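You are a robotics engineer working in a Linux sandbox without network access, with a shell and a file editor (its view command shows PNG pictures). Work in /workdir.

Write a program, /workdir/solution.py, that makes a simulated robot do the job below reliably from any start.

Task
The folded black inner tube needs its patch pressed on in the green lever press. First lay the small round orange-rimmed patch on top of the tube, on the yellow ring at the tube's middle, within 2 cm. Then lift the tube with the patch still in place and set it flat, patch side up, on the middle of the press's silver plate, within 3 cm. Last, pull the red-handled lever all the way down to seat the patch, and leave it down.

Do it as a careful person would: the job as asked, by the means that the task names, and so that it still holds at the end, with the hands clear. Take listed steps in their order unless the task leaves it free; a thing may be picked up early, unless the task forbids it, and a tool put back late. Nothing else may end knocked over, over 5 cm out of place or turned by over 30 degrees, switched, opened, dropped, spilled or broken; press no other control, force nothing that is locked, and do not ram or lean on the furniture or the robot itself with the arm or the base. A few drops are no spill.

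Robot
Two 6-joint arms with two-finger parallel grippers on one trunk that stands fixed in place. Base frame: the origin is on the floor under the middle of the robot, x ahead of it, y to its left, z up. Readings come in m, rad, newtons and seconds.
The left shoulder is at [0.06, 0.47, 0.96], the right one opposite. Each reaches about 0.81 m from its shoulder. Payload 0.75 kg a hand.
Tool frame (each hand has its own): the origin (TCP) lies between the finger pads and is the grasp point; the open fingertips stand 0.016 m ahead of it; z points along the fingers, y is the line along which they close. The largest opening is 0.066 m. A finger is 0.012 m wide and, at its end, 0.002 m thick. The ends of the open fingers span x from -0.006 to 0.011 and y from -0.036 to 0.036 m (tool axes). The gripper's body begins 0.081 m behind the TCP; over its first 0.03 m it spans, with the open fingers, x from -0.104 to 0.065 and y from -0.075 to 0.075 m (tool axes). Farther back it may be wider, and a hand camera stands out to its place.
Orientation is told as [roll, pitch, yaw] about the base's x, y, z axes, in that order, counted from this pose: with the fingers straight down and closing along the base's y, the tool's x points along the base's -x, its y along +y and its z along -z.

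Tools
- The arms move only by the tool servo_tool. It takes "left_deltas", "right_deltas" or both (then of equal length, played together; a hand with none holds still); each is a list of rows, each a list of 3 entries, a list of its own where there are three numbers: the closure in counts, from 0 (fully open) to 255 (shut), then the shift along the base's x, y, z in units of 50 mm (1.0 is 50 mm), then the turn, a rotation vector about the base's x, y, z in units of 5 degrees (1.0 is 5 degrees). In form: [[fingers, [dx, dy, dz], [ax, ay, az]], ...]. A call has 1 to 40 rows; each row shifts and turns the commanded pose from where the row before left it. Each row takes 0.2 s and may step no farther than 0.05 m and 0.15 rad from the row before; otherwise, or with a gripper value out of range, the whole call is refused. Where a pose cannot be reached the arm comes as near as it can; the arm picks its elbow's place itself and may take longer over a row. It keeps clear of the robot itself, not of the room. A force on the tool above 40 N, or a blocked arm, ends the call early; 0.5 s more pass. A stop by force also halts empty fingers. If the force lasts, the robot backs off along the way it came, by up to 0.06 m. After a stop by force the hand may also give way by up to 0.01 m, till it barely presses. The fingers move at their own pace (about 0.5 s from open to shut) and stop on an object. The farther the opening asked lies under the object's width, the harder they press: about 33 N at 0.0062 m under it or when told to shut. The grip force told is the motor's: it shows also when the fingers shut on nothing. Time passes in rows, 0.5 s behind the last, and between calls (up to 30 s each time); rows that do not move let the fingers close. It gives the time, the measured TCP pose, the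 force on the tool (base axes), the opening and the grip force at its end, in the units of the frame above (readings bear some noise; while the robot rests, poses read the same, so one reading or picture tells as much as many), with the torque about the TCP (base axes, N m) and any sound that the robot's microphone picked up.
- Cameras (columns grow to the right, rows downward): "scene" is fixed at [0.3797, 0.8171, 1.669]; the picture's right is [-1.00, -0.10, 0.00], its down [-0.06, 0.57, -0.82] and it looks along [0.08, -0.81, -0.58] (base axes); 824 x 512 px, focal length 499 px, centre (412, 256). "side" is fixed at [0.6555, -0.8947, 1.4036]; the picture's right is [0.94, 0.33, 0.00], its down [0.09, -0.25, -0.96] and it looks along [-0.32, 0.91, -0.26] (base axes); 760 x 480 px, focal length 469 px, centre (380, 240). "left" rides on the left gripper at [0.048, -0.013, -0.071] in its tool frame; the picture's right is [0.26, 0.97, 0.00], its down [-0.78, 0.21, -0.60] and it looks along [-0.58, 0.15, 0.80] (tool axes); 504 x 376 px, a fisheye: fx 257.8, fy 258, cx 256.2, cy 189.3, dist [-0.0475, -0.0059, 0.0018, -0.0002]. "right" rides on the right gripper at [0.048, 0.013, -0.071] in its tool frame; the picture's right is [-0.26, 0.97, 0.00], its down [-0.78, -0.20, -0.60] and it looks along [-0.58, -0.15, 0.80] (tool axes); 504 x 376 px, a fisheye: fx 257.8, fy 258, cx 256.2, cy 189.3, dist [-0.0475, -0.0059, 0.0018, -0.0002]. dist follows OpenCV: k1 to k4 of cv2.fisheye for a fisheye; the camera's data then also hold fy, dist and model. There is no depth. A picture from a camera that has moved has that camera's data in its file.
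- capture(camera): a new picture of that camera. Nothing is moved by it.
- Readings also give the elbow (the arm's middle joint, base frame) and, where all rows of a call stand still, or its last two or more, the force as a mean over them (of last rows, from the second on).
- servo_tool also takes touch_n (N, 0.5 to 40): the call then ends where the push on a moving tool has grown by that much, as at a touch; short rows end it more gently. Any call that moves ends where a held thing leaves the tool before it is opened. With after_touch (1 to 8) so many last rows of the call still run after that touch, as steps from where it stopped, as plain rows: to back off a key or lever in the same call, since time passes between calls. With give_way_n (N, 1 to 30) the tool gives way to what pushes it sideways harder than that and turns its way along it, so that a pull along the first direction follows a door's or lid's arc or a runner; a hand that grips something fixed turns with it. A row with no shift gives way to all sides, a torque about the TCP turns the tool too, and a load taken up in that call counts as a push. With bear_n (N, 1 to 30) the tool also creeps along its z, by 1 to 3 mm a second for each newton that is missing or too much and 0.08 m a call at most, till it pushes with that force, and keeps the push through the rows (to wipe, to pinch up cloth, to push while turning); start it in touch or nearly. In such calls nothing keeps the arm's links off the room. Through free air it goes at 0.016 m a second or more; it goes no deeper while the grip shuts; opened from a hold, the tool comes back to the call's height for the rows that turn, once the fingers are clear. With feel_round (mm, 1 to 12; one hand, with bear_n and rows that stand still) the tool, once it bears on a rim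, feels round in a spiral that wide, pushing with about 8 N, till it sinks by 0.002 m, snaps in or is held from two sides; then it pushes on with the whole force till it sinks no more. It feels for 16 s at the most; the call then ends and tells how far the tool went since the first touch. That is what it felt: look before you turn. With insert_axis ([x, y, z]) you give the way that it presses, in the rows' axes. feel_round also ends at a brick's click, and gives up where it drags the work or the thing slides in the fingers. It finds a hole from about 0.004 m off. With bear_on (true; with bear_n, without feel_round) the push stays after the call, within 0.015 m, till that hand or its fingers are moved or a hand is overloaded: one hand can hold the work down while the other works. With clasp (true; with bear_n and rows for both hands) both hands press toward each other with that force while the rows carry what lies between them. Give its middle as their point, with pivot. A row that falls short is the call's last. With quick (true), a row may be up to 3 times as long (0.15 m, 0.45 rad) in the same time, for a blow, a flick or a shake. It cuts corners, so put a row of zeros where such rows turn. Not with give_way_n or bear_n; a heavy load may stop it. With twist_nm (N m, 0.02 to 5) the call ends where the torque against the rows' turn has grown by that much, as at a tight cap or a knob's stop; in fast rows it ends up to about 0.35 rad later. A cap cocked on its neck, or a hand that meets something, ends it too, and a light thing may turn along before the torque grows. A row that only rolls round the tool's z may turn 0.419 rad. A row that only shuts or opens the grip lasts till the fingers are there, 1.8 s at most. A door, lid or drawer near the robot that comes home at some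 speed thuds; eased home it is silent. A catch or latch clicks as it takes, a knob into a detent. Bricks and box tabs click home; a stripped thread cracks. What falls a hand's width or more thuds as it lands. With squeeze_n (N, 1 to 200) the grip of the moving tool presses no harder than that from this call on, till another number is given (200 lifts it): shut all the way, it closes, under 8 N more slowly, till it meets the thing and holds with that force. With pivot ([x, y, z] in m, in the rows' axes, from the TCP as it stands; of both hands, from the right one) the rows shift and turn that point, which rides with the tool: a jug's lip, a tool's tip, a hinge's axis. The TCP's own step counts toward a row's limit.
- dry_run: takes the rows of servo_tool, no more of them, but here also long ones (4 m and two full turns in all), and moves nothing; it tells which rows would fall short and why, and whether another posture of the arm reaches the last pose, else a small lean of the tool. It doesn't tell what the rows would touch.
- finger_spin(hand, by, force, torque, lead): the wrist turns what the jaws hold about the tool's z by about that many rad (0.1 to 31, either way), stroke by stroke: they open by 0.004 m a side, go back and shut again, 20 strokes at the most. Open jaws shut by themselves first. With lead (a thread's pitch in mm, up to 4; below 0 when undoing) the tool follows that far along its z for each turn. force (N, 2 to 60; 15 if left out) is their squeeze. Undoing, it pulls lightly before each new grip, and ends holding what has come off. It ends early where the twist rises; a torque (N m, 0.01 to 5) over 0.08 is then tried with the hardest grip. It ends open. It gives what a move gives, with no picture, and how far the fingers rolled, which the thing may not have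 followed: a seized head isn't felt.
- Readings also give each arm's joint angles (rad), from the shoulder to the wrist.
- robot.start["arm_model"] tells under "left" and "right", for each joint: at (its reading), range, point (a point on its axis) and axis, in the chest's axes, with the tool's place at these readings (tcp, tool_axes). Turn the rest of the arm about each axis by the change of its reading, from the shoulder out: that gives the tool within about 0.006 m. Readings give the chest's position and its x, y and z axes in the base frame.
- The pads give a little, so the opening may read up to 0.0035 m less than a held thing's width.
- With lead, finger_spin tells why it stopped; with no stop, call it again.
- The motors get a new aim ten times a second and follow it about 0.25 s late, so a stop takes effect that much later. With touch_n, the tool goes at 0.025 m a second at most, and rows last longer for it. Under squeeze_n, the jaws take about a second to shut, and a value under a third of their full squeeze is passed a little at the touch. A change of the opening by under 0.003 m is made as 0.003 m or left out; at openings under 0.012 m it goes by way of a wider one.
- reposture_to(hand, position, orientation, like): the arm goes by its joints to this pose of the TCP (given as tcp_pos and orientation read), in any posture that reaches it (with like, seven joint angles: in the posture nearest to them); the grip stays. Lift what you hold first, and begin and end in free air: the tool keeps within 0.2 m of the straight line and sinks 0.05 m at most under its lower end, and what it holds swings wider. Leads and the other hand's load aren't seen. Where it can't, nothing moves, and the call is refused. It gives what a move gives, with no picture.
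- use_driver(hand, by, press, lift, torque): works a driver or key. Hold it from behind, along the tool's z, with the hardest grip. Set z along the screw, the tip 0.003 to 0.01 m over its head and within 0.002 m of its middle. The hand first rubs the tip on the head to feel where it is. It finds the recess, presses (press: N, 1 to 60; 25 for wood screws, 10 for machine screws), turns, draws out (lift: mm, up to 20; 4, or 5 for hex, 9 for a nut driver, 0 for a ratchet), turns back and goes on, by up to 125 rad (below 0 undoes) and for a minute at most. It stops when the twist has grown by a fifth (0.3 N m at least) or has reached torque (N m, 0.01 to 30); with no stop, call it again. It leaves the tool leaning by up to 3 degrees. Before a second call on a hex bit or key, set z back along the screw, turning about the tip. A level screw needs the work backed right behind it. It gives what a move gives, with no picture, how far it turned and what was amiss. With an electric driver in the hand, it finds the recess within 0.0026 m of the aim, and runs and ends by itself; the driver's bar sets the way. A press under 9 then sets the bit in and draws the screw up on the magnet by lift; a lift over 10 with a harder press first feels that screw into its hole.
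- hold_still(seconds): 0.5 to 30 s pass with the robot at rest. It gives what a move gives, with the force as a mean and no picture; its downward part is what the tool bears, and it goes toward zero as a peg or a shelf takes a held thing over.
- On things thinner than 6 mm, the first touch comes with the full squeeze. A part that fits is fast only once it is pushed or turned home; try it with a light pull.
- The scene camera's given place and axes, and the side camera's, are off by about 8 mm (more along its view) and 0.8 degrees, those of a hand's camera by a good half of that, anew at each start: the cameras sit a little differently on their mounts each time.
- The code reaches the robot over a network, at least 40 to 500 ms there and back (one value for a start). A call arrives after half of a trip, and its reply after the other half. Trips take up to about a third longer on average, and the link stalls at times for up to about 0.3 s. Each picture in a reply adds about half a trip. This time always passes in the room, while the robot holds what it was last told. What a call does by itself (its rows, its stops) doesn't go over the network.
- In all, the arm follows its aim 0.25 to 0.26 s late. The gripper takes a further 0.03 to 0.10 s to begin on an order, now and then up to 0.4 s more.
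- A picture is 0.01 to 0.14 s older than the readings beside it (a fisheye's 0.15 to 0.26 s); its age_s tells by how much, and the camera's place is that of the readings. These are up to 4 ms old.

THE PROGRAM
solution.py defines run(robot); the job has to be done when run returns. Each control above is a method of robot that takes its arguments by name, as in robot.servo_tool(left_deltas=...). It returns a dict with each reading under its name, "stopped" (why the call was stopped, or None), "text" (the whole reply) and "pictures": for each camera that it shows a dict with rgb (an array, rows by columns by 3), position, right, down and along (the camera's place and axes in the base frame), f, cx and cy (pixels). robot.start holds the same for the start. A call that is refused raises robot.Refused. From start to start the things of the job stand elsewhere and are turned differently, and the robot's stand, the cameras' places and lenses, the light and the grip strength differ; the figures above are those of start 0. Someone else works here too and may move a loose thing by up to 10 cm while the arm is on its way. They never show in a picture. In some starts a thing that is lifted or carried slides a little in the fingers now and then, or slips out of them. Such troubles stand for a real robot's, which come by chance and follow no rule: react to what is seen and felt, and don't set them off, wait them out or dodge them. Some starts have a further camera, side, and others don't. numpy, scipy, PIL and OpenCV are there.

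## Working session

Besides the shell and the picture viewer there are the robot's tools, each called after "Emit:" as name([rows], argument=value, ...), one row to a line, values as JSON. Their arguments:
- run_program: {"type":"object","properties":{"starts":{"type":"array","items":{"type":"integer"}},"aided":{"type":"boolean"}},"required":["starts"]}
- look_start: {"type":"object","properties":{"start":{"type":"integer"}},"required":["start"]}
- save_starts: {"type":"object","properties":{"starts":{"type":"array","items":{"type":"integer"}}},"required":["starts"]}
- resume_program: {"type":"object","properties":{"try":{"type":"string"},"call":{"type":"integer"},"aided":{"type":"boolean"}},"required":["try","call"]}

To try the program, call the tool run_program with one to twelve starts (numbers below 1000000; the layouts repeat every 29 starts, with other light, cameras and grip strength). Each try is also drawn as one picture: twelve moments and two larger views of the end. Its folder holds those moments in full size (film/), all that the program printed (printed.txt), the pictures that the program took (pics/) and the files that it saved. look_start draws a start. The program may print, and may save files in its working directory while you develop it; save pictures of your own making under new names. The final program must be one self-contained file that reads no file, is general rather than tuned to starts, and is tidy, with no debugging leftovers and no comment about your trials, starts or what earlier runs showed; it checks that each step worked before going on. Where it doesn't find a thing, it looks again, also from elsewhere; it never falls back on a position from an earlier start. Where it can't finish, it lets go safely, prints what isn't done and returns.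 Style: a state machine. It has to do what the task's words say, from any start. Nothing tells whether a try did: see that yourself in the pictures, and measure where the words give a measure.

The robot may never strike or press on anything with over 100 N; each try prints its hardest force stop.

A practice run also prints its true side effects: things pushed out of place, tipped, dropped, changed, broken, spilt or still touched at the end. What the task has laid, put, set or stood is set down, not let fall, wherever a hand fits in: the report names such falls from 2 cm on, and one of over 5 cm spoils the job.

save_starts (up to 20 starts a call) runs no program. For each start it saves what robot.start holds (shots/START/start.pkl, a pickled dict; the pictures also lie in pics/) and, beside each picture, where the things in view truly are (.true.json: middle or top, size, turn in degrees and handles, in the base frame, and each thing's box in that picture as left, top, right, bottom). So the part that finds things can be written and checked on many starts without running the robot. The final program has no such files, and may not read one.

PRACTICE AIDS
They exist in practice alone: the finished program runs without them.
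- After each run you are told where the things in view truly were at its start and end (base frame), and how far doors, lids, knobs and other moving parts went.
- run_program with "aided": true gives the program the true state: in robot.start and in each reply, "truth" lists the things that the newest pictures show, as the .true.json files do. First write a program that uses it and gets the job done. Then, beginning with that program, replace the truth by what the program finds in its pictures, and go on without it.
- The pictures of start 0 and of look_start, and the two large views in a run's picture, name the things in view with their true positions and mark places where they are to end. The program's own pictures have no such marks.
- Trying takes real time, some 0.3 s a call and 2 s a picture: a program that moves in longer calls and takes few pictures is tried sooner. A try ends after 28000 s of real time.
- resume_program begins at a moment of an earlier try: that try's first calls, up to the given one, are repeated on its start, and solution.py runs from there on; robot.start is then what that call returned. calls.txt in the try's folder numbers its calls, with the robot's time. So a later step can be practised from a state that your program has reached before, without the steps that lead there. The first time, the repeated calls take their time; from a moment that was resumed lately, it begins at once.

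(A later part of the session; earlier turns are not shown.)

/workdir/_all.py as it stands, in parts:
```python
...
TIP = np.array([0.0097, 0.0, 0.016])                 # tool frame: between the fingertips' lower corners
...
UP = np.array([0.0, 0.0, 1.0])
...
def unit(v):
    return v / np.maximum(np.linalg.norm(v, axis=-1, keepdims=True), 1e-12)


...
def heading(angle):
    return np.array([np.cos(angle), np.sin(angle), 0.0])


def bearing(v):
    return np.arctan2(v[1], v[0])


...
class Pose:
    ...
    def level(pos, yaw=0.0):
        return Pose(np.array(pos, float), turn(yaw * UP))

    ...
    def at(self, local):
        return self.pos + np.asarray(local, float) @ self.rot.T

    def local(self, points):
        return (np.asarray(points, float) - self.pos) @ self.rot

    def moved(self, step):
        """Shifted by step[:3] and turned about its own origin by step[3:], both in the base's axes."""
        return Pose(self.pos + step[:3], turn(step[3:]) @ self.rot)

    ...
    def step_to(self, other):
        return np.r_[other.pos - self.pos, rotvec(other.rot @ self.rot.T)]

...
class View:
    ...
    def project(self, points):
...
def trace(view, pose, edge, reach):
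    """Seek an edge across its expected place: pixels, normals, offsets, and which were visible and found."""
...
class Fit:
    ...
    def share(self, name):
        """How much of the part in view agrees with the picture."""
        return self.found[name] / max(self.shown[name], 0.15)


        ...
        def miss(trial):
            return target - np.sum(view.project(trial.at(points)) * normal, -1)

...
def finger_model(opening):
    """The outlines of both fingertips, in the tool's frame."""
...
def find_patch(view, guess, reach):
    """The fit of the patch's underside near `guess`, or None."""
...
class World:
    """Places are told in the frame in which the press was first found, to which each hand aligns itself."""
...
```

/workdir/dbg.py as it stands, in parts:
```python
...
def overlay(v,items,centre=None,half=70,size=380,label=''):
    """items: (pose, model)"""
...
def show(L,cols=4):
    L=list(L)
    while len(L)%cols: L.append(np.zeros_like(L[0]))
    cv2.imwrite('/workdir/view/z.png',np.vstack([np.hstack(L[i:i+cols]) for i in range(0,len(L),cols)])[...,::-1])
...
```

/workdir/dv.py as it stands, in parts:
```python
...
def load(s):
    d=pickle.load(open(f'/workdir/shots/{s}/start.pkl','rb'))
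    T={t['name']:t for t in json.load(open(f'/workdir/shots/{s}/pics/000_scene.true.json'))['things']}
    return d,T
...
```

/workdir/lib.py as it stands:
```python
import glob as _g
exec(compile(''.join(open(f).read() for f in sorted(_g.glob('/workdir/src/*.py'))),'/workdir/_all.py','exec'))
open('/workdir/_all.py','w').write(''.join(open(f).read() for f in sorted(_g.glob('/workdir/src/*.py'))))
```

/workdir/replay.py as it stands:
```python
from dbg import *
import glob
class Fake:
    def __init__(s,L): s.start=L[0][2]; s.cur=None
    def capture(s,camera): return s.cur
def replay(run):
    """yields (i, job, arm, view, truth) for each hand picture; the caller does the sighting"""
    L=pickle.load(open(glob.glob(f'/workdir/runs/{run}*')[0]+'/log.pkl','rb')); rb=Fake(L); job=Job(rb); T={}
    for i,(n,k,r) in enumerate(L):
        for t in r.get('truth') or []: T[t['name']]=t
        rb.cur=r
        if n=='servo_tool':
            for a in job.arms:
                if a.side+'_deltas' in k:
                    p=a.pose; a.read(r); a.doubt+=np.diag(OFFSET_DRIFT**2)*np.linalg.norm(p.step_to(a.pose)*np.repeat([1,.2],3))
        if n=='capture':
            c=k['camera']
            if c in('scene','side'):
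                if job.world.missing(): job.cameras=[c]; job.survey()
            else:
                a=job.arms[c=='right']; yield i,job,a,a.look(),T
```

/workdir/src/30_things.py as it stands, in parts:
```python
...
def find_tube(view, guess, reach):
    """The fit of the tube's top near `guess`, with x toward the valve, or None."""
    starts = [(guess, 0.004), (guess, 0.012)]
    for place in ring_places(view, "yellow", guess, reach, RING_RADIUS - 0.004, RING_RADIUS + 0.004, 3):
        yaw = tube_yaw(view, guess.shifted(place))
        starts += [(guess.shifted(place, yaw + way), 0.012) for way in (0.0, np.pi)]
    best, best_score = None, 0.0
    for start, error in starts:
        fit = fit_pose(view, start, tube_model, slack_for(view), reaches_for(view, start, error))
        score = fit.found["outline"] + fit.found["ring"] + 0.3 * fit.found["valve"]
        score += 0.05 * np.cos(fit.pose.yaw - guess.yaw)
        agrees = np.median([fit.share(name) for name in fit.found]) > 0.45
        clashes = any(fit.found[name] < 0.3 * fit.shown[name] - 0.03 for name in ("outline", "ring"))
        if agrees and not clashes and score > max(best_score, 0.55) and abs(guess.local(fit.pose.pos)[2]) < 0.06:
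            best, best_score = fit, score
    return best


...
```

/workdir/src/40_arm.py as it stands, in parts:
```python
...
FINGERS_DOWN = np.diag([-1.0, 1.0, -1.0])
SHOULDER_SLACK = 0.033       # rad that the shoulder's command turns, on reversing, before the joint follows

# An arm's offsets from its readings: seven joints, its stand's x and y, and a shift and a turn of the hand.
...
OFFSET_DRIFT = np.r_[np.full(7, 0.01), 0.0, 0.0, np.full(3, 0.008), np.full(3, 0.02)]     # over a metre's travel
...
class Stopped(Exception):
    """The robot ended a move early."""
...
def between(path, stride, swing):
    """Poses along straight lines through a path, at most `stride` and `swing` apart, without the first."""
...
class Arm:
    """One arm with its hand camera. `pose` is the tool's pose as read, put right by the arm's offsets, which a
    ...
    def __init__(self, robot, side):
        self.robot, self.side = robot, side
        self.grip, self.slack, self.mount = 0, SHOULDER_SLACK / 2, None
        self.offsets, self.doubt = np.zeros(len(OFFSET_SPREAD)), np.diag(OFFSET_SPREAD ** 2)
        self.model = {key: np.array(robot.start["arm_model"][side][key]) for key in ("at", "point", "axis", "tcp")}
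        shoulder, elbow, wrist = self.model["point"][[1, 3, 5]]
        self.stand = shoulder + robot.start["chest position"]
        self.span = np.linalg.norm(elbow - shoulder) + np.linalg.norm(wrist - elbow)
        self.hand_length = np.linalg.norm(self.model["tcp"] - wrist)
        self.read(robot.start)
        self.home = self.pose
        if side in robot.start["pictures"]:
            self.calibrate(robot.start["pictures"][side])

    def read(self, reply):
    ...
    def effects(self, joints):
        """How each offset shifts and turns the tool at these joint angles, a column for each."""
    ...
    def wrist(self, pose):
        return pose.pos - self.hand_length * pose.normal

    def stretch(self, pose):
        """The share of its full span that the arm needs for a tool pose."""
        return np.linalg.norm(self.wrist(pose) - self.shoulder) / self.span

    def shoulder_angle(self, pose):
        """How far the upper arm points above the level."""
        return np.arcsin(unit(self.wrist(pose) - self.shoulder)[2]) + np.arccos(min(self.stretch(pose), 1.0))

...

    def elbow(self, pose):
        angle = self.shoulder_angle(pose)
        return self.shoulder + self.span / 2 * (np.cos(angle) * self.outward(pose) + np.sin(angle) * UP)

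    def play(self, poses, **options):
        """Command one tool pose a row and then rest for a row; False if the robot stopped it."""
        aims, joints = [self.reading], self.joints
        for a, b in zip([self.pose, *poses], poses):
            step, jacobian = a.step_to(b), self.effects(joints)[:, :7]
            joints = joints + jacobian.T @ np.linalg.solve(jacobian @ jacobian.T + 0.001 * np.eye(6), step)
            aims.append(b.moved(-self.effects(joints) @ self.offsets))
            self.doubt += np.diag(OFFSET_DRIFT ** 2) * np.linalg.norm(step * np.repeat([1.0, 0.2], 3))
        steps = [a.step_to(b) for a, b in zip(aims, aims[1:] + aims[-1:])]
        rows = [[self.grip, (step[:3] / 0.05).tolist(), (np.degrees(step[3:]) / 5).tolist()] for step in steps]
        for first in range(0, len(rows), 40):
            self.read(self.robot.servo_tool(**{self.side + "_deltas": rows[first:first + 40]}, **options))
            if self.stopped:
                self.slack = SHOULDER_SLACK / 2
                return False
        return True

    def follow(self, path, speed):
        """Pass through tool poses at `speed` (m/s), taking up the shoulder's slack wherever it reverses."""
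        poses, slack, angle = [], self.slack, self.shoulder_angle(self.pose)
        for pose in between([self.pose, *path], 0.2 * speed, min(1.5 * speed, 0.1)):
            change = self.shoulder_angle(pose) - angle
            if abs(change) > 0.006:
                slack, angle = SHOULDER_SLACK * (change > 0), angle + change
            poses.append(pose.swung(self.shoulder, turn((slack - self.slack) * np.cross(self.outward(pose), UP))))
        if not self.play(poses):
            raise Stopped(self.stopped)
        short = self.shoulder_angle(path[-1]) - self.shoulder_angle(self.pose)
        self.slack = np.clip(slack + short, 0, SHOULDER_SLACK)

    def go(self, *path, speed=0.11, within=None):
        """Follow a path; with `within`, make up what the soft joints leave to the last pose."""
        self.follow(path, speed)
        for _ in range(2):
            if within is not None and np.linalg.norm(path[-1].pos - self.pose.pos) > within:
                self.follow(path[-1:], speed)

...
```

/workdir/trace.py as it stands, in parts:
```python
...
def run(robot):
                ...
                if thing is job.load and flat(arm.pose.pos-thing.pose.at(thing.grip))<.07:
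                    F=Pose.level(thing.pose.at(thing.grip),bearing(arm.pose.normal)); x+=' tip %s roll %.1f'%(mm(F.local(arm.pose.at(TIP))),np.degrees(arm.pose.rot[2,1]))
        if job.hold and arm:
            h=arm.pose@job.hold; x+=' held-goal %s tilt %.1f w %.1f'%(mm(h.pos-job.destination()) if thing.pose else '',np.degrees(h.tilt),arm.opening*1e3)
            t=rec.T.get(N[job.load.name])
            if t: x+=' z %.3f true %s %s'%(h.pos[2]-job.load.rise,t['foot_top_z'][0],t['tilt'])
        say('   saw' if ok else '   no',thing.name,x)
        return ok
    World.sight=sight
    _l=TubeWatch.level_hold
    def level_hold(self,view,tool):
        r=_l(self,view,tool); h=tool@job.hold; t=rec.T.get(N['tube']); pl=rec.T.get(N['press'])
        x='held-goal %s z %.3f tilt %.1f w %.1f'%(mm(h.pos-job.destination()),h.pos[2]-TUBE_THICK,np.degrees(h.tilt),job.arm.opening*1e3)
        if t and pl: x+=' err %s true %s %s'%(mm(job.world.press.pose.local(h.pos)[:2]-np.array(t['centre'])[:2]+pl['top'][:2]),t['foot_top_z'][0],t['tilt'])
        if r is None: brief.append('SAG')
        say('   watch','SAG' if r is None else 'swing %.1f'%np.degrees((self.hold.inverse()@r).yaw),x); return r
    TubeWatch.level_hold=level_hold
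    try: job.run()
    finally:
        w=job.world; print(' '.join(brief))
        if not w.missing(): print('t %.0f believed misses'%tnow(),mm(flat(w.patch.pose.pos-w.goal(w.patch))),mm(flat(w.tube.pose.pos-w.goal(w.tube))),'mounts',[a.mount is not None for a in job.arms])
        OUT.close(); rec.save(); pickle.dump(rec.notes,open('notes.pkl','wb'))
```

```bash
cd /workdir && python3 - <<'E'
import pickle
L=pickle.load(open('runs/013_start2/log.pkl','rb'))
print(L[0][2]['arm_model']['left']['range'])
print(L[22][2]['text'][:600])
for n,k,r in L:
    if n=='servo_tool' and r['stopped'] and 'force' in r['stopped']: print(r['text'][:900])
E
python3 - <<'E'
def sub(f,a,b,n=1):
    s=open(f).read(); assert s.count(a)>=1,(f,a); open(f,'w').write(s.replace(a,b,n))
A='/workdir/src/40_arm.py'
sub(A,"SHOULDER_SLACK = 0.033       # rad that the shoulder's command turns, on reversing, before the joint follows\n",
"JOINT_SLACK = np.array([0.005, 0.039, 0, 0.016, 0, 0, 0])    # rad that a command turns back before its joint follows\n")
sub(A,"0, SHOULDER_SLACK / 2, None","0, JOINT_SLACK / 2, None")
sub(A,'for key in ("at", "point", "axis", "tcp")}','for key in ("at", "range", "point", "axis", "tcp")}')
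s=open(A).read()
a=s.index("    def shoulder_angle(self"); b=s.index("    def go(self")
s=s[:a]+'''    def elbow(self, pose):
        reach = self.wrist(pose) - self.shoulder
        angle = np.arcsin(unit(reach)[2]) + np.arccos(min(self.stretch(pose), 1.0))
        return self.shoulder + self.span / 2 * (np.cos(angle) * heading(bearing(reach)) + np.sin(angle) * UP)

    def joints_along(self, poses):
        """The joint angles at each of some tool poses that lead on from the present one in short steps."""
        joints, free = self.joints, np.ptp(self.model["range"], axis=1) > 0.1
        for a, b in zip([self.pose, *poses], poses):
            jacobian = self.effects(joints)[:, :7] * free
            joints = joints + jacobian.T @ np.linalg.solve(jacobian @ jacobian.T + 0.0003 * np.eye(6), a.step_to(b))
            yield joints

    def play(self, poses, **options):
        """Command one tool pose a row and then rest for a row; False if the robot stopped it."""
        aims = [pose.moved(-self.effects(joints) @ self.offsets) for pose, joints in zip(poses, self.joints_along(poses))]
        aims = [self.reading, *between([self.reading, *aims], 0.048, 0.14)]
        steps = np.array([a.step_to(b) for a, b in zip(aims, aims[1:] + aims[-1:])])
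        self.doubt += np.diag(OFFSET_DRIFT ** 2) * np.linalg.norm(steps * np.repeat([1.0, 0.2], 3), axis=1).sum()
        rows = [[self.grip, (step[:3] / 0.05).tolist(), (np.degrees(step[3:]) / 5).tolist()] for step in steps]
        for first in range(0, len(rows), 40):
            self.read(self.robot.servo_tool(**{self.side + "_deltas": rows[first:first + 40]}, **options))
            if self.stopped:
                self.slack = JOINT_SLACK / 2
                return False
        return True

    def follow(self, path, speed):
        """Pass through tool poses at `speed` (m/s), taking up a joint's slack wherever it reverses."""
        poses = between([self.pose, *path], 0.2 * speed, min(1.5 * speed, 0.1))
        aims, slack, start, mark = [], self.slack, self.joints, self.joints
        for pose, joints in zip(poses, self.joints_along(poses)):
            turning = np.abs(joints - mark) > 0.006
            slack, mark = np.where(turning, JOINT_SLACK * (joints > mark), slack), np.where(turning, joints, mark)
            aims.append(pose.moved(self.effects(joints)[:, :7] @ (slack - self.slack)))
        if not self.play(aims):
            raise Stopped(self.stopped)
        stuck = np.abs(self.joints - start) < 0.005
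        self.slack = np.clip(slack + stuck * (joints - self.joints), 0, JOINT_SLACK)

'''+s[b:]
open(A,'w').write(s)
T='/workdir/src/30_things.py'
sub(T,'''        clashes = any(fit.found[name] < 0.3 * fit.shown[name] - 0.03 for name in ("outline", "ring"))
''','''        needed = ("outline",) if min(fit.share("outline"), fit.share("valve")) > 0.6 else ("outline", "ring")
        clashes = any(fit.found[name] < 0.3 * fit.shown[name] - 0.03 for name in needed)
''')
s=open('/workdir/trace.py').read()
s=s.replace("    World.sight=sight\n","""    World.sight=sight
    _f=Arm.follow; MISS=[]
    def follow(self,path,speed):
        d=np.linalg.norm(path[-1].pos-self.pose.pos); _f(self,path,speed); MISS.append((speed,d,*(self.pose.pos-path[-1].pos)))
    Arm.follow=follow
""",1).replace("OUT.close();","OUT.close(); pickle.dump(MISS,open('miss.pkl','wb'));")
open('/workdir/trace.py','w').write(s)
E
grep -n "shoulder_angle\|outward(\|SHOULDER_SLACK" src/*.py; sh mk.sh; cat t_scene.py | head -30
```

```text
[[-3.05433, 3.05433], [-1.81514, 1.22173], [0.0, 0.0], [0.03491, 3.10669], [-3.05433, 3.05433], [-1.8326, 2.19911], [-3.05433, 3.05433]]
t: 38.6
left_tcp_pos: [0.3002, 0.4703, 1.1571]
left_orientation: [0.002, 0.01, 0.0]
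left_force: [-0.2, -1.6, 0.1]
left_torque: [-0.03, 0.02, 0.01]
left_gripper_width: 0.066
left_gripper_force: 0.0
left_joint angles: [0.0, -0.335, 0.0, 1.587, -0.002, 1.901, -0.002]
left_elbow: [0.0168, 0.4701, 1.2631]
right_tcp_pos: [0.5425, -0.0426, 0.9013]
right_orientation: [-0.049, -0.567, 0.787]
right_force: [-7.5, -6.6, -3.1]
right_torque: [0.23, -0.42, 0.03]
right_gripper_width: 0.0334
right_gripper_force: 0.1
right_joint angles: [0.731, 0.738, 0.0, 1.077, -0.028, 0.761, -0.028]
right_elbow: [0.2431, -0.
t: 217.5
left_tcp_pos: [0.5408, 0.2922, 1.1153]
left_orientation: [3.129, -1.302, 3.138]
left_force: [4.9, -2.5, 0.7]
left_torque: [-0.22, -0.2, 0.32]
left_gripper_width: 0.0241
left_gripper_force: 32.5
left_joint angles: [0.545, 0.143, 0.0, 2.098, -2.552, 1.061, 2.667]
left_elbow: [0.1468, 0.4171, 1.2481]
right_tcp_pos: [0.2958, -0.4632, 1.1705]
right_orientation: [-0.03, -0.041, 0.037]
right_force: [-0.7, 0.3, 0.4]
right_torque: [-0.03, -0.03, 0.03]
right_gripper_width: 0.066
right_gripper_force: 0.0
right_joint angles: [0.054, -0.365, 0.0, 1.566, -0.031, 1.901, 0.005]
right_elbow: [0.008, -0.473, 1.2609]
left joints allow a turn about the tool's z of: [5.585, -0.349]
chest position: [0.0002, -0.0001, 0.9601]
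chest axes: [[1.0, 0.0, -0.0003], [0.0, 1.0, 0.0002], [0.0003, -0.0002, 1.0]]
stops so far: 1, the hardest at 40 N
stopped in row 4 (left hand): the force on the tool passed its l
from lib import *
from dv import load
import sys,time,glob
S=[int(a) for a in sys.argv[1:]] or sorted(int(p.split('/')[1]) for p in glob.glob('shots/*'))
for cam in('scene','side'):
  miss={'press':[],'tube':[],'patch':[]}; E={'press':[],'tube':[],'patch':[]}; t0=time.time()
  for s in S:
    d,T=load(s)
    if cam not in d['pictures']: continue
    v=View(d['pictures'][cam]); PL=np.array(T['vulcaniser plate']['top'])
    pr=find_press(v)
    ref=pr or Pose.level(PL)
    tu=find_tube(v,ref.shifted([.06,-.25,-.01],np.pi/2),.25); pa=find_patch(v,ref.shifted([.06,-.25,-.02]),.25); tu=tu and tu.pose; pa=pa and pa.pose
    for k,p,t,y in(('press',pr,PL,0),('tube',tu,T['folded inner tube']['centre'],np.pi/2),('patch',pa,T['tube patch']['centre'],None)):
        if p is None: miss[k].append(s); continue
        e=p.pos[:2]-np.array(t)[:2]; rel=e-(pr.pos[:2]-PL[:2]) if pr else e*0; dy=0 if y is None else np.degrees(wrap(p.yaw-y)); E[k].append([flat(e)*1e3,flat(rel)*1e3,abs(dy)])
        if flat(rel)>.015 or flat(e)>.045 or abs(dy)>5: print('  BAD',cam,s,k,np.round(e*1e3),np.round(rel*1e3),round(dy))
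  print(cam,'miss',miss,'time',round((time.time()-t0)/len(S),2))
  for k in E: print('  ',k,'median',np.round(np.median(E[k],0),1),'max',np.round(np.max(E[k],0),1))
```

```bash
cd /workdir && python3 t_scene.py; cat > rep.py <<'E'
import sys,glob,pickle,numpy as np
M=np.vstack([pickle.load(open(f,'rb')) for r in sys.argv[1:] for f in glob.glob(f'runs/{r}*/miss.pkl')])
for sp in sorted(set(M[:,0])):
    X=M[M[:,0]==sp]*1e3; print(sp,len(X),'flat med/90/max',np.round(np.percentile(np.hypot(X[:,2],X[:,3]),[50,90,100]),1),'z 0/10/50/90/100',np.round(np.percentile(X[:,4],[0,10,50,90,100]),1))
E
```

```text
scene miss {'press': [], 'tube': [2], 'patch': [35]} time 0.44
   press median [15.5  0.   0.4] max [35.6  0.   1.9]
   tube median [15.2  2.7  0.3] max [33.   8.8  2.1]
   patch median [13.2  4.3  0. ] max [29.9 14.4  0. ]
side miss {'press': [14, 39], 'tube': [15, 39], 'patch': [1, 9, 14, 39]} time 0.51
   press median [14.6  0.   0.4] max [44.7  0.   1.4]
   tube median [12.7  3.6  0.2] max [43.2 12.6  1.5]
   patch median [11.  5.  0.] max [39.5 14.8  0. ]
```

Emit:
run_program(starts=[9,10,11,12,13,14,15,16,17,18], aided=true)

```text
start 9: the program ran to its end; ended at 158 s after 90 calls; force stops 1, the hardest at 40 N; side effects: none; picture: runs/014_start9/film.png
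truly, at the start (base frame, m): tube patch middle [0.631, -0.141, 0.881], turned 52.0 degrees; folded inner tube middle [0.587, 0.037, 0.897], turned 90.0 degrees; vulcaniser plate top [0.64, 0.25, 0.9], turned -90.0 degrees; tube vulcaniser clamp lever middle [0.709, 0.25, 1.116], turned to 0.0 degrees (shut 0.0, open 40.0); tube vulcaniser switch middle [0.486, 0.37, 0.83], turned to 0.0 degrees (shut 0.0, open 90.0)
truly, at the end (base frame, m): tube patch middle [0.633, 0.26, 0.909], turned 118.0 degrees; folded inner tube middle [0.641, 0.257, 0.917], turned 149.0 degrees; vulcaniser plate top [0.64, 0.25, 0.9], turned -90.0 degrees; tube vulcaniser clamp lever middle [0.68, 0.25, 1.009], turned to 38.1 degrees (shut 0.0, open 40.0); tube vulcaniser switch middle [0.486, 0.37, 0.83], turned to 0.0 degrees (shut 0.0, open 90.0)
truly, parts that move: tube vulcaniser clamp lever turns from 0 (shut) to 40 (open) degrees: 0 at the start, 0 to 38.1 on the way, 38.1 at the end; tube vulcaniser switch turns from 0 (shut) to 90 (open) degrees: 0 at the start, 0 to 0 on the way, 0 at the end
Done: the patch is on the tube, the tube is on the plate and the lever is down.
survey inspect pick(patch r 50) lift carry set_down withdraw(42) inspect inspect pick(tube l 50) lift carry set_down withdraw(6) inspect grip_lever pull_lever release_lever(40) check_lever
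t 157 believed misses 7.0 6.9 mounts [True, True]

start 10: the program ran to its end; ended at 169 s after 111 calls; force stops 1, the hardest at 40 N; side effects: none; picture: runs/014_start10/film.png
truly, at the start (base frame, m): tube patch middle [0.516, -0.103, 0.881], turned 39.0 degrees; folded inner tube middle [0.634, -0.054, 0.897], turned 90.0 degrees; vulcaniser plate top [0.59, 0.25, 0.9], turned -90.0 degrees; tube vulcaniser clamp lever middle [0.659, 0.25, 1.116], turned to 0.0 degrees (shut 0.0, open 40.0); tube vulcaniser switch middle [0.436, 0.37, 0.83], turned to 0.0 degrees (shut 0.0, open 90.0)
truly, at the end (base frame, m): tube patch middle [0.591, 0.256, 0.909], turned 98.0 degrees; folded inner tube middle [0.589, 0.255, 0.917], turned 138.0 degrees; vulcaniser plate top [0.59, 0.25, 0.9], turned -90.0 degrees; tube vulcaniser clamp lever middle [0.63, 0.25, 1.009], turned to 38.0 degrees (shut 0.0, open 40.0); tube vulcaniser switch middle [0.436, 0.37, 0.83], turned to 0.0 degrees (shut 0.0, open 90.0)
truly, parts that move: tube vulcaniser clamp lever turns from 0 (shut) to 40 (open) degrees: 0 at the start, 0 to 38.1 on the way, 38 at the end; tube vulcaniser switch turns from 0 (shut) to 90 (open) degrees: 0 at the start, 0 to 0 on the way, 0 at the end
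Done: the patch is on the tube, the tube is on the plate and the lever is down.
survey inspect pick(patch r 50) lift carry set_down withdraw(42) inspect inspect pick(tube l 55) lift STOP recover withdraw(0) inspect pick(tube l 55) lift carry set_down withdraw(6) inspect grip_lever pull_lever release_lever(38) check_lever
t 169 believed misses 1.4 3.6 mounts [True, True]

start 11: the program ran to its end; ended at 187 s after 129 calls; force stops 1, the hardest at 40 N; side effects: none; picture: runs/014_start11/film.png
truly, at the start (base frame, m): tube patch middle [0.621, -0.071, 0.881], turned 157.0 degrees; folded inner tube middle [0.586, 0.079, 0.897], turned 90.0 degrees; vulcaniser plate top [0.59, 0.3, 0.9], turned -90.0 degrees; tube vulcaniser clamp lever middle [0.659, 0.3, 1.116], turned to 0.0 degrees (shut 0.0, open 40.0); tube vulcaniser switch middle [0.436, 0.42, 0.83], turned to 0.0 degrees (shut 0.0, open 90.0)
truly, at the end (base frame, m): tube patch middle [0.589, 0.308, 0.909], turned -111.0 degrees; folded inner tube middle [0.59, 0.305, 0.917], turned 151.0 degrees; vulcaniser plate top [0.59, 0.3, 0.9], turned -90.0 degrees; tube vulcaniser clamp lever middle [0.63, 0.3, 1.009], turned to 38.0 degrees (shut 0.0, open 40.0); tube vulcaniser switch middle [0.436, 0.42, 0.83], turned to 0.0 degrees (shut 0.0, open 90.0)
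truly, parts that move: tube vulcaniser clamp lever turns from 0 (shut) to 40 (open) degrees: 0 at the start, 0 to 38.1 on the way, 38 at the end; tube vulcaniser switch turns from 0 (shut) to 90 (open) degrees: 0 at the start, 0 to 0 on the way, 0 at the end
Done: the patch is on the tube, the tube is on the plate and the lever is down.
survey inspect pick(patch r 44 R) lift carry STOP recover withdraw(32) inspect inspect pick(patch l 44) lift carry STOP recover withdraw(32) inspect pick(patch l 38) lift carry set_down withdraw(42) inspect pick(tube l 50) lift carry set_down withdraw(6) inspect grip_lever pull_lever release_lever(38) check_lever
t 186 believed misses 2.6 4.0 mounts [True, True]

start 12: the program ran to its end; ended at 148 s after 91 calls; force stops 0; side effects: none; picture: runs/014_start12/film.png
truly, at the start (base frame, m): tube patch middle [0.533, -0.079, 0.881], turned -71.0 degrees; folded inner tube middle [0.431, 0.063, 0.897], turned 90.0 degrees; vulcaniser plate top [0.54, 0.3, 0.9], turned -90.0 degrees; tube vulcaniser clamp lever middle [0.609, 0.3, 1.116], turned to 0.0 degrees (shut 0.0, open 40.0); tube vulcaniser switch middle [0.386, 0.42, 0.83], turned to 0.0 degrees (shut 0.0, open 90.0)
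truly, at the end (base frame, m): tube patch middle [0.541, 0.312, 0.909], turned 16.0 degrees; folded inner tube middle [0.541, 0.309, 0.917], turned 158.0 degrees; vulcaniser plate top [0.54, 0.3, 0.9], turned -90.0 degrees; tube vulcaniser clamp lever middle [0.58, 0.3, 1.009], turned to 38.0 degrees (shut 0.0, open 40.0); tube vulcaniser switch middle [0.386, 0.42, 0.83], turned to 0.0 degrees (shut 0.0, open 90.0)
truly, parts that move: tube vulcaniser clamp lever turns from 0 (shut) to 40 (open) degrees: 0 at the start, 0 to 38.1 on the way, 38 at the end; tube vulcaniser switch turns from 0 (shut) to 90 (open) degrees: 0 at the start, 0 to 0 on the way, 0 at the end
Done: the patch is on the tube, the tube is on the plate and the lever is down.
survey inspect pick(patch r 30) lift carry set_down withdraw(42) inspect inspect pick(tube l 50) lift carry set_down withdraw(6) inspect grip_lever pull_lever release_lever(39) check_lever
t 147 believed misses 2.8 9.3 mounts [True, True]

start 13: the program ran to its end; ended at 140 s after 90 calls; force stops 1, the hardest at 40 N; side effects: none; picture: runs/014_start13/film.png
truly, at the start (base frame, m): tube patch middle [0.589, -0.068, 0.881], turned -149.0 degrees; folded inner tube middle [0.486, 0.061, 0.897], turned 90.0 degrees; vulcaniser plate top [0.59, 0.3, 0.9], turned -90.0 degrees; tube vulcaniser clamp lever middle [0.659, 0.3, 1.116], turned to 0.0 degrees (shut 0.0, open 40.0); tube vulcaniser switch middle [0.436, 0.42, 0.83], turned to 0.0 degrees (shut 0.0, open 90.0)
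truly, at the end (base frame, m): tube patch middle [0.586, 0.311, 0.909], turned -76.0 degrees; folded inner tube middle [0.587, 0.308, 0.917], turned 159.0 degrees; vulcaniser plate top [0.59, 0.3, 0.9], turned -90.0 degrees; tube vulcaniser clamp lever middle [0.63, 0.3, 1.009], turned to 38.1 degrees (shut 0.0, open 40.0); tube vulcaniser switch middle [0.436, 0.42, 0.83], turned to 0.0 degrees (shut 0.0, open 90.0)
truly, parts that move: tube vulcaniser clamp lever turns from 0 (shut) to 40 (open) degrees: 0 at the start, 0 to 38.1 on the way, 38.1 at the end; tube vulcaniser switch turns from 0 (shut) to 90 (open) degrees: 0 at the start, 0 to 0 on the way, 0 at the end
Done: the patch is on the tube, the tube is on the plate and the lever is down.
survey inspect pick(patch r 44) lift carry set_down withdraw(42) inspect inspect pick(tube l 50) lift carry set_down withdraw(6) inspect grip_lever pull_lever release_lever(40) check_lever
t 140 believed misses 3.0 8.0 mounts [True, True]

start 14: the program ran to its end; ended at 138 s after 82 calls; force stops 1, the hardest at 40 N; side effects: none; picture: runs/014_start14/film.png
truly, at the start (base frame, m): tube patch middle [0.391, -0.154, 0.881], turned 139.0 degrees; folded inner tube middle [0.354, -0.01, 0.897], turned 90.0 degrees; vulcaniser plate top [0.44, 0.2, 0.9], turned -90.0 degrees; tube vulcaniser clamp lever middle [0.509, 0.2, 1.116], turned to 0.0 degrees (shut 0.0, open 40.0); tube vulcaniser switch middle [0.286, 0.32, 0.83], turned to 0.0 degrees (shut 0.0, open 90.0)
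truly, at the end (base frame, m): tube patch middle [0.439, 0.213, 0.909], turned -130.0 degrees; folded inner tube middle [0.441, 0.207, 0.917], turned 157.0 degrees; vulcaniser plate top [0.44, 0.2, 0.9], turned -90.0 degrees; tube vulcaniser clamp lever middle [0.48, 0.2, 1.009], turned to 38.0 degrees (shut 0.0, open 40.0); tube vulcaniser switch middle [0.286, 0.32, 0.83], turned to 0.0 degrees (shut 0.0, open 90.0)
truly, parts that move: tube vulcaniser clamp lever turns from 0 (shut) to 40 (open) degrees: 0 at the start, 0 to 38.1 on the way, 38 at the end; tube vulcaniser switch turns from 0 (shut) to 90 (open) degrees: 0 at the start, 0 to 0 on the way, 0 at the end
Done: the patch is on the tube, the tube is on the plate and the lever is down.
survey inspect pick(patch r 22) lift carry set_down withdraw(42) inspect inspect pick(tube l 50) lift carry set_down withdraw(6) inspect grip_lever pull_lever release_lever(39) check_lever
t 138 believed misses 3.9 5.2 mounts [True, True]

start 15: the program ran to its end; ended at 122 s after 87 calls; force stops 1, the hardest at 40 N; side effects: none; picture: runs/014_start15/film.png
truly, at the start (base frame, m): tube patch middle [0.628, -0.148, 0.881], turned -90.0 degrees; folded inner tube middle [0.492, -0.029, 0.897], turned 90.0 degrees; vulcaniser plate top [0.54, 0.2, 0.9], turned -90.0 degrees; tube vulcaniser clamp lever middle [0.609, 0.2, 1.116], turned to 0.0 degrees (shut 0.0, open 40.0); tube vulcaniser switch middle [0.386, 0.32, 0.83], turned to 0.0 degrees (shut 0.0, open 90.0)
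truly, at the end (base frame, m): tube patch middle [0.535, 0.205, 0.909], turned -30.0 degrees; folded inner tube middle [0.538, 0.2, 0.917], turned 150.0 degrees; vulcaniser plate top [0.54, 0.2, 0.9], turned -90.0 degrees; tube vulcaniser clamp lever middle [0.58, 0.2, 1.009], turned to 38.1 degrees (shut 0.0, open 40.0); tube vulcaniser switch middle [0.386, 0.32, 0.83], turned to 0.0 degrees (shut 0.0, open 90.0)
truly, parts that move: tube vulcaniser clamp lever turns from 0 (shut) to 40 (open) degrees: 0 at the start, 0 to 38.1 on the way, 38.1 at the end; tube vulcaniser switch turns from 0 (shut) to 90 (open) degrees: 0 at the start, 0 to 0 on the way, 0 at the end
Done: the patch is on the tube, the tube is on the plate and the lever is down.
survey inspect pick(patch r 30) lift carry set_down withdraw(42) inspect inspect pick(tube l 50) lift carry set_down withdraw(6) inspect grip_lever pull_lever release_lever(38) check_lever
t 122 believed misses 5.3 0.9 mounts [True, True]

start 16: the program ran to its end; ended at 128 s after 84 calls; force stops 1, the hardest at 40 N; side effects: none; picture: runs/014_start16/film.png
truly, at the start (base frame, m): tube patch middle [0.456, -0.157, 0.881], turned -146.0 degrees; folded inner tube middle [0.335, -0.08, 0.897], turned 90.0 degrees; vulcaniser plate top [0.44, 0.2, 0.9], turned -90.0 degrees; tube vulcaniser clamp lever middle [0.509, 0.2, 1.116], turned to 0.0 degrees (shut 0.0, open 40.0); tube vulcaniser switch middle [0.286, 0.32, 0.83], turned to 0.0 degrees (shut 0.0, open 90.0)
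truly, at the end (base frame, m): tube patch middle [0.429, 0.201, 0.909], turned -84.0 degrees; folded inner tube middle [0.434, 0.193, 0.917], turned 144.0 degrees; vulcaniser plate top [0.44, 0.2, 0.9], turned -90.0 degrees; tube vulcaniser clamp lever middle [0.48, 0.2, 1.009], turned to 38.1 degrees (shut 0.0, open 40.0); tube vulcaniser switch middle [0.286, 0.32, 0.83], turned to 0.0 degrees (shut 0.0, open 90.0)
truly, parts that move: tube vulcaniser clamp lever turns from 0 (shut) to 40 (open) degrees: 0 at the start, 0 to 38.2 on the way, 38.1 at the end; tube vulcaniser switch turns from 0 (shut) to 90 (open) degrees: 0 at the start, 0 to 0 on the way, 0 at the end
Done: the patch is on the tube, the tube is on the plate and the lever is down.
survey inspect pick(patch r 22) lift carry set_down put_down withdraw(34) inspect inspect pick(tube l 50) lift carry set_down withdraw(6) inspect grip_lever pull_lever release_lever(38) check_lever
t 127 believed misses 9.6 9.6 mounts [True, True]

start 17: the program ran to its end; ended at 132 s after 93 calls; force stops 1, the hardest at 40 N; side effects: none; picture: runs/014_start17/film.png
truly, at the start (base frame, m): tube patch middle [0.611, -0.113, 0.881], turned -23.0 degrees; folded inner tube middle [0.491, -0.007, 0.897], turned 90.0 degrees; vulcaniser plate top [0.54, 0.2, 0.9], turned -90.0 degrees; tube vulcaniser clamp lever middle [0.609, 0.2, 1.116], turned to 0.0 degrees (shut 0.0, open 40.0); tube vulcaniser switch middle [0.386, 0.32, 0.83], turned to 0.0 degrees (shut 0.0, open 90.0)
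truly, at the end (base frame, m): tube patch middle [0.529, 0.197, 0.909], turned 57.0 degrees; folded inner tube middle [0.537, 0.2, 0.917], turned 150.0 degrees; vulcaniser plate top [0.54, 0.2, 0.9], turned -90.0 degrees; tube vulcaniser clamp lever middle [0.58, 0.2, 1.009], turned to 38.1 degrees (shut 0.0, open 40.0); tube vulcaniser switch middle [0.386, 0.32, 0.83], turned to 0.0 degrees (shut 0.0, open 90.0)
truly, parts that move: tube vulcaniser clamp lever turns from 0 (shut) to 40 (open) degrees: 0 at the start, 0 to 38.3 on the way, 38.1 at the end; tube vulcaniser switch turns from 0 (shut) to 90 (open) degrees: 0 at the start, 0 to 0 on the way, 0 at the end
Done: the patch is on the tube, the tube is on the plate and the lever is down.
survey inspect pick(patch r 38) withdraw(58) inspect pick(patch r 30) lift carry set_down withdraw(42) inspect inspect pick(tube l 50) lift carry set_down withdraw(6) inspect grip_lever pull_lever release_lever(39) check_lever
t 132 believed misses 8.2 1.6 mounts [True, True]

start 18: the program ran to its end; ended at 253 s after 152 calls; force stops 1, the hardest at 40 N; side effects: none; picture: runs/014_start18/film.png
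truly, at the start (base frame, m): tube patch middle [0.617, -0.097, 0.881], turned -171.0 degrees; folded inner tube middle [0.599, 0.109, 0.897], turned 90.0 degrees; vulcaniser plate top [0.64, 0.3, 0.9], turned -90.0 degrees; tube vulcaniser clamp lever middle [0.709, 0.3, 1.116], turned to 0.0 degrees (shut 0.0, open 40.0); tube vulcaniser switch middle [0.486, 0.42, 0.83], turned to 0.0 degrees (shut 0.0, open 90.0)
truly, at the end (base frame, m): tube patch middle [0.627, 0.294, 0.909], turned -90.0 degrees; folded inner tube middle [0.632, 0.291, 0.917], turned 153.0 degrees; vulcaniser plate top [0.64, 0.3, 0.9], turned -90.0 degrees; tube vulcaniser clamp lever middle [0.68, 0.3, 1.009], turned to 38.1 degrees (shut 0.0, open 40.0); tube vulcaniser switch middle [0.486, 0.42, 0.83], turned to 0.0 degrees (shut 0.0, open 90.0)
truly, parts that move: tube vulcaniser clamp lever turns from 0 (shut) to 40 (open) degrees: 0 at the start, 0 to 38.2 on the way, 38.1 at the end; tube vulcaniser switch turns from 0 (shut) to 90 (open) degrees: 0 at the start, 0 to 0 on the way, 0 at the end
Done: the patch is on the tube, the tube is on the plate and the lever is down.
survey inspect pick(patch r 38 R) lift carry set_down withdraw(42) inspect inspect pick(patch l 44) withdraw(58) inspect inspect pick(patch r 44 R) lift carry set_down withdraw(42) inspect inspect pick(patch l 44) lift carry set_down withdraw(42) inspect pick(tube l 50) lift carry set_down withdraw(6) inspect grip_lever pull_lever release_lever(38) check_lever
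t 252 believed misses 4.1 11.5 mounts [True, True]
```

```bash
cd /workdir; python3 rep.py 014; grep -h watch runs/014_*/trace.txt | sed 's/.*held-goal \[[^]]*, \([-0-9.]*\)\].*/\1/' | tr '\n' ' '; echo; grep -h -B4 -A2 "left the tool" runs/014_start11/trace.txt runs/014_start10/trace.txt | cut -c1-170; grep -B9 -A2 PUT_DOWN runs/014_start16/trace.txt | cut -c1-170
```

```text
0.03 28 flat med/90/max [1.5 2.9 4.1] z 0/10/50/90/100 [-3.5  0.9  3.5  5.6  5.8]
0.04 68 flat med/90/max [1.1 2.3 3.1] z 0/10/50/90/100 [-18.5  -8.3  -0.2   4.1   5.6]
0.05 78 flat med/90/max [1.1 2.7 4.2] z 0/10/50/90/100 [-10.5  -5.6  -0.1   2.4   6.1]
0.06 107 flat med/90/max [1.2 2.6 4.2] z 0/10/50/90/100 [-6.3 -1.9  0.7  5.  10.1]
0.11 131 flat med/90/max [ 2.7  6.4 10.9] z 0/10/50/90/100 [-22.6 -11.   -1.1   9.3  29.2]
15.0 26.7 25.0 20.7 22.1 20.2 17.0 4.0 4.1 18.7 27.0 19.0 20.0 15.8 16.6 -0.2 13.7 23.2 10.5 20.1 16.2 3.7 3.7 16.5 20.1 18.4 16.5 17.2 0.6 13.6 21.8 17.1 18.9 16.1 -0.3 16.5 24.3 21.3 18.4 19.5 -1.0 16.2 23.4 22.2 20.2 17.8 14.2 -1.4 17.8 21.6 20.0 18.5 17.0 -0.0 17.1 22.1 20.4 19.4 17.4 0.6 18.0 24.2 18.1 21.8 17.5 -0.4 
 18  27.0    saw tube err [5.5, -3.8] cam [0.0, -0.0, -1.0] held-goal [134.1, -72.1, 23.6] tilt 0.1 w 43.0 z 0.904 true 0.906 0
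 18  27.0 CARRY patch right tilt 44 az 35 cost 0.48 RELAY
 20  29.4    saw tube err [7.4, -1.3] cam [0.0, 0.0, 2.0] held-goal [93.8, -53.0, 27.9] tilt 0.1 w 43.0 z 0.908 true 0.907 0
 22  32.5    saw tube err [8.8, 1.3] cam [0.0, -0.0, 0.0] held-goal [46.7, -23.9, 26.8] tilt 0.1 w 43.0 z 0.907 true 0.906 0
 23  35.0   STOPPED stopped in row 4 (right hand): the held thing left the tool; the commanded pose is now the
 23  35.0 RECOVER 
 23  35.0 WITHDRAW w 31.9
--
 42  65.0    saw patch err [1.6, 1.4] cam [0.0, 0.0, 0.0] tip [-1.2, -1.1, 0.5] roll -0.2
 42  65.0 LIFT 
 46  70.1    saw tube err [1.8, 2.6] cam [-0.0, -0.0, 0.0] held-goal [-62.7, -109.0, 19.9] tilt 0.3 w 42.0 z 0.908 true 0.907 0
 46  70.1 CARRY patch left tilt 44 az -16 cost 0.14 
 47  74.2   STOPPED stopped in row 11 (left hand): the held thing left the tool; the commanded pose is now the
 47  74.2 RECOVER 
 47  74.2 WITHDRAW w 31.7
--
 41  64.4    saw tube err [3.6, -1.5] cam [-0.0, -0.0, -0.0] tip [-18.7, -0.7, 18.0] roll 0.0
 43  66.2    saw tube err [2.3, -1.4] cam [-0.0, -0.0, -0.0] tip [-8.6, -0.5, 6.8] roll 0.1
 45  68.0    saw tube err [1.1, -0.3] cam [-0.0, -0.0, -1.0] tip [-0.8, -1.2, 0.9] roll -0.2
 45  68.0 LIFT 
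 48  72.5   STOPPED stopped in row 6 (left hand): the held thing left the tool; the commanded pose is now the 
 48  72.5 RECOVER 
 48  72.5 WITHDRAW w 0.0
 10  16.4    saw patch err [-2.1, 1.8] cam [0.0, -0.0, 0.0] tip [-8.7, -0.4, 23.8] roll -0.1
 12  17.9    saw patch err [-1.9, 1.8] cam [0.0, 0.0, 0.0] tip [-1.3, 1.0, 12.5] roll 0.1
 14  19.7    saw patch err [-1.5, 1.9] cam [0.0, 0.0, 0.0] tip [-0.1, 1.1, 0.1] roll 0.1
 14  19.7 LIFT 
 17  23.8    no tube  held-goal [120.4, -77.0, 14.2] tilt 0.1 w 41.6 z 0.902 true 0.902 0
 17  23.8 CARRY patch right tilt 22 az 38 cost 0.00 
 19  27.1    saw tube err [-1.5, 1.6] cam [0.0, -0.0, 1.0] held-goal [60.0, -41.5, 18.8] tilt 0.2 w 41.6 z 0.907 true 0.906 0
 21  30.4    saw tube err [-1.1, 1.7] cam [-0.0, 0.0, 1.0] held-goal [1.9, 0.8, 17.9] tilt 0.3 w 41.6 z 0.906 true 0.905 0
 21  30.4 SET_DOWN 
 22  33.0 PUT_DOWN 
 22  33.0 WITHDRAW w 34.0
 25  36.9 INSPECT 
```

```bash
cd /workdir && python3 - <<'E'
import pickle,glob,numpy as np
for d in sorted(glob.glob('runs/013_*')+glob.glob('runs/014_*')):
    L=pickle.load(open(d+'/log.pkl','rb')); out=[]
    for i,(n,k,r) in enumerate(L):
        if n!='servo_tool': continue
        h=[a for a in k if a.endswith('_deltas')][0][:-7]
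        if 'squeeze_n' in k and k['squeeze_n']<100: out.append('| %s'%h[0]); on=True
        if 150>k[h+'_deltas'][0][0]>120 and abs(k[h+'_deltas'][0][0]-131)<3: out.append('%.1f/%.1f%s'%(r[h+'_gripper_width']*1e3,r[h+'_gripper_force'],'!' if r['stopped'] else ''))
    print(d[5:],' '.join(out))
E
```

```text
013_start1 | r 42.0/7.8 42.0/8.5 42.0/8.1 42.0/7.9 42.0/7.8 42.0/7.8 42.0/7.9
013_start2 | r 42.0/8.8 41.9/8.2 41.9/8.2 41.9/8.2 33.4/0.1! | l 42.1/5.4 42.1/5.6 42.1/5.7 42.1/5.0 32.2/0.1! | l 41.9/8.4 41.9/8.3 41.9/8.4 41.9/9.0 41.9/9.1 41.9/9.4 41.9/8.6
013_start3 | r 42.0/6.6 42.0/7.2 42.0/6.4 42.0/6.7 42.0/6.6 42.0/6.1 42.0/6.4
013_start4 | r 42.1/5.9 42.0/6.5 42.0/6.4 42.0/5.9 42.0/6.8 42.0/6.8 42.0/6.5
013_start5 | r 41.9/6.0 41.9/6.4 41.9/5.9 41.9/6.2 41.9/6.1 41.9/5.9
013_start6 | r 42.3/6.1 42.3/6.3 42.3/5.8 42.3/6.2 42.3/5.7 42.3/6.2
013_start7 | r 42.2/8.6 42.2/7.7 42.2/8.0 42.2/7.6 42.2/8.1 42.2/7.6 42.2/8.3
013_start8 | r 41.8/7.3 31.5/0.0! | r 41.8/7.4 41.8/8.0 41.8/7.6 41.8/8.6 41.8/7.6 41.8/7.7 41.8/8.4 41.8/8.0
014_start10 | r 42.0/9.1 42.0/8.8 42.0/9.3 42.0/8.4 42.0/9.2 42.0/8.9 42.0/8.6
014_start11 | r 43.0/7.2 43.0/7.2 43.0/6.8 43.0/7.0 43.0/6.9 31.9/0.1! | l 42.0/4.6 42.0/5.3 42.0/4.9 31.7/0.0! | l 42.0/5.4 42.0/4.5 42.0/4.2 42.0/4.5 42.0/4.7 42.0/4.5
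014_start12 | r 42.1/6.9 42.1/7.3 42.1/6.6 42.1/7.0 42.1/7.4 42.1/7.0 42.1/7.2 42.1/6.8
014_start13 | r 41.9/9.3 41.9/8.7 41.9/8.6 41.9/8.6 41.9/9.0 41.9/8.5 41.9/8.2 41.9/8.6
014_start14 | r 42.0/8.4 42.0/8.4 42.0/8.1 42.0/7.7 42.0/8.0
014_start15 | r 41.9/6.9 41.9/6.9 41.9/6.8 41.9/7.0 41.9/6.7 41.9/6.7 41.9/7.3
014_start16 | r 41.6/7.8 41.6/7.9 41.6/8.5 41.6/7.7 34.0/2.7
014_start17 | r 42.0/8.4 42.0/7.6 42.0/8.1 42.0/7.9 42.0/7.5 42.0/7.8
014_start18 | r 41.9/8.4 41.9/8.5 41.9/8.4 41.9/8.7 41.9/8.6 41.9/8.1 | r 42.0/6.6 42.0/5.7 42.0/6.4 42.0/6.6 42.0/6.1 42.0/6.9 | l 42.0/5.7 42.0/5.5 42.0/5.1 42.0/6.3 42.0/5.5 42.0/5.5 42.0/6.3
014_start9 | r 41.9/8.3 41.9/8.3 41.9/8.2 41.9/8.7 41.9/8.2 41.9/8.2 41.9/8.3
```

```bash
cd /workdir && cat > t_inhand.py <<'E'
from replay import *
import sys
ims=[]
for run in sys.argv[1:]:
  out=[]; prev=False
  for i,job,arm,v,T in replay(run):
    held=.039<arm.opening<.047
    if held:
        g=Pose.level(arm.pose.at(TIP),bearing(arm.pose.normal)); f=find_patch(v,g,.02)
        if not prev: out.append('|'+arm.side[0]+'%d'%np.degrees(np.arccos(-arm.pose.rot[2,2])))
        out.append('%d:'%i+('-' if f is None else '%.1f,%.1f'%tuple(g.local(f.pose.pos)[[0,2]]*1e3)))
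    prev=held
  print(run,' '.join(out))
E
python3 t_inhand.py 013_start{1,2,3,4,5,6,7,8} 014_start{9,10,11,12,13,14,15,16,17,18}
```

```text
013_start1 |r50 18:3.4,-0.1 20:2.8,0.2 22:2.4,0.4 24:2.9,-0.0 26:4.1,-0.1
013_start2 |r32 19:0.3,1.2 21:0.1,0.3 |l47 48:4.1,0.3 |l40 67:4.9,1.6 69:4.3,0.4 71:4.8,0.4 73:4.7,-0.0 75:5.4,0.2
013_start3 |r22 20:0.6,-0.3 22:0.9,-0.5 24:0.3,0.2 26:0.5,0.1 28:0.7,-0.1
013_start4 |r39 18:-1.9,-0.8 20:-2.6,-1.1 22:-2.7,-0.8 24:-2.8,-0.9 26:-2.7,-0.6
013_start5 |r46 18:-0.0,1.4 20:0.2,0.5 22:-0.1,0.4 24:0.4,0.3
013_start6 |r39 26:-3.1,-0.5 28:-2.5,-0.6 30:-3.3,-0.2 32:-3.0,-0.2
013_start7 |r30 18:-3.4,0.2 20:-3.4,0.1 22:-3.6,0.1 24:-3.9,0.3 26:-3.6,-0.1
013_start8 |r51 38:0.4,-0.5 40:0.4,-0.2 42:0.4,-0.6 44:0.4,-0.5 46:0.4,-0.5 48:2.0,-0.7
014_start9 |r50 18:0.7,-0.2 20:0.3,-0.3 22:0.5,-0.4 24:1.1,-0.5 26:3.9,-1.0
014_start10 |r51 18:-3.3,0.2 20:-2.9,0.1 22:-1.7,-0.3 24:-2.4,-0.3 26:-2.5,-0.3
014_start11 |r41 18:-1.3,1.0 20:-1.2,-0.4 22:-1.4,-0.0 |l44 46:-4.1,-0.0 |l40 65:-0.8,0.9 67:-0.6,0.4 69:-1.1,0.6 71:-0.5,0.3
014_start12 |r30 20:-0.5,0.1 22:-1.2,-0.1 24:-1.1,-0.0 26:-1.1,0.5 28:-1.1,0.3 30:-0.9,-0.1
014_start13 |r42 18:1.2,0.6 20:1.4,0.6 22:1.4,0.6 24:2.2,-1.3 26:2.5,-0.8 28:2.5,-0.4
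014_start14 |r24 17:4.9,1.0 19:4.5,0.2 21:5.3,0.9 23:4.8,0.9
014_start15 |r31 17:5.3,0.8 19:5.2,0.6 21:5.3,1.0 23:4.6,0.9 25:4.9,0.7 27:5.7,0.8
014_start16 |r22 17:7.1,-0.1 19:7.2,-0.4 21:6.7,-0.3
014_start17 |r30 25:-3.1,-0.6 27:-3.1,-0.3 29:-3.3,-0.3 31:-2.9,-0.6 33:-2.9,-0.6
014_start18 |r38 18:2.4,-0.0 20:2.6,-0.2 22:2.3,-0.4 24:3.1,-0.5 |r44 60:-0.4,0.9 62:-0.4,0.2 64:-0.4,0.1 66:0.2,-0.2 |l44 89:-1.8,0.5 91:-1.9,0.6 93:-1.9,0.6 95:-1.9,0.6 97:-1.9,0.5
```

```bash
cd /workdir && cat > t_ih2.py <<'E'
from replay import *
import sys
ims=[]
for a in sys.argv[1:]:
  run,idx=a.split(':'); idx=[int(i) for i in idx.split(',')]
  for i,job,arm,v,T in replay(run):
    if i in idx:
        g=Pose.level(arm.pose.at(TIP),bearing(arm.pose.normal)); f=find_patch(v,g,.03)
        lab='%s %d '%(run[-2:],i)+('-' if f is None else str(np.round(g.local(f.pose.pos)*1e3,1)))
        ims.append(overlay(v,[(f and f.pose,patch_model),(arm.pose,finger_model(arm.opening))],centre=v.project(g.pos),half=120,label=lab))
        print(lab,np.round(arm.reading.at(TIP)*1e3,1),T['tube patch']['centre'])
show(ims,4)
E
python3 t_ih2.py 014_start16:14,17 014_start15:14,17 014_start17:22,25 014_start11:42,46
```

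```text
16 14 [ 0.4 -1.1 -0.1] [ 455.5 -157.3  878.1] [0.456, -0.157, 0.881]
16 17 [ 7.1  0.6 -0.1] [ 456.6 -157.4  900.2] [0.462, -0.152, 0.903]
15 14 [ 1.8 -1.4  0.6] [ 621.8 -140.1  881.7] [0.628, -0.148, 0.881]
15 17 [5.3 0.3 0.8] [ 623.9 -139.8  902. ] [0.632, -0.144, 0.901]
17 22 [-2.7 -0.9 -0.8] [ 551.2 -185.9  878.1] [0.549, -0.186, 0.881]
17 25 [-3.1  0.4 -0.6] [ 550.9 -183.5  898.5] [0.548, -0.183, 0.902]
11 42 [ 1.9  1.3 -1. ] [520.3 -24.9 878.6] [0.522, -0.027, 0.881]
11 46 [-4.1 -0.7 -0. ] [523.8 -27.4 906.2] [0.522, -0.03, 0.908]
```

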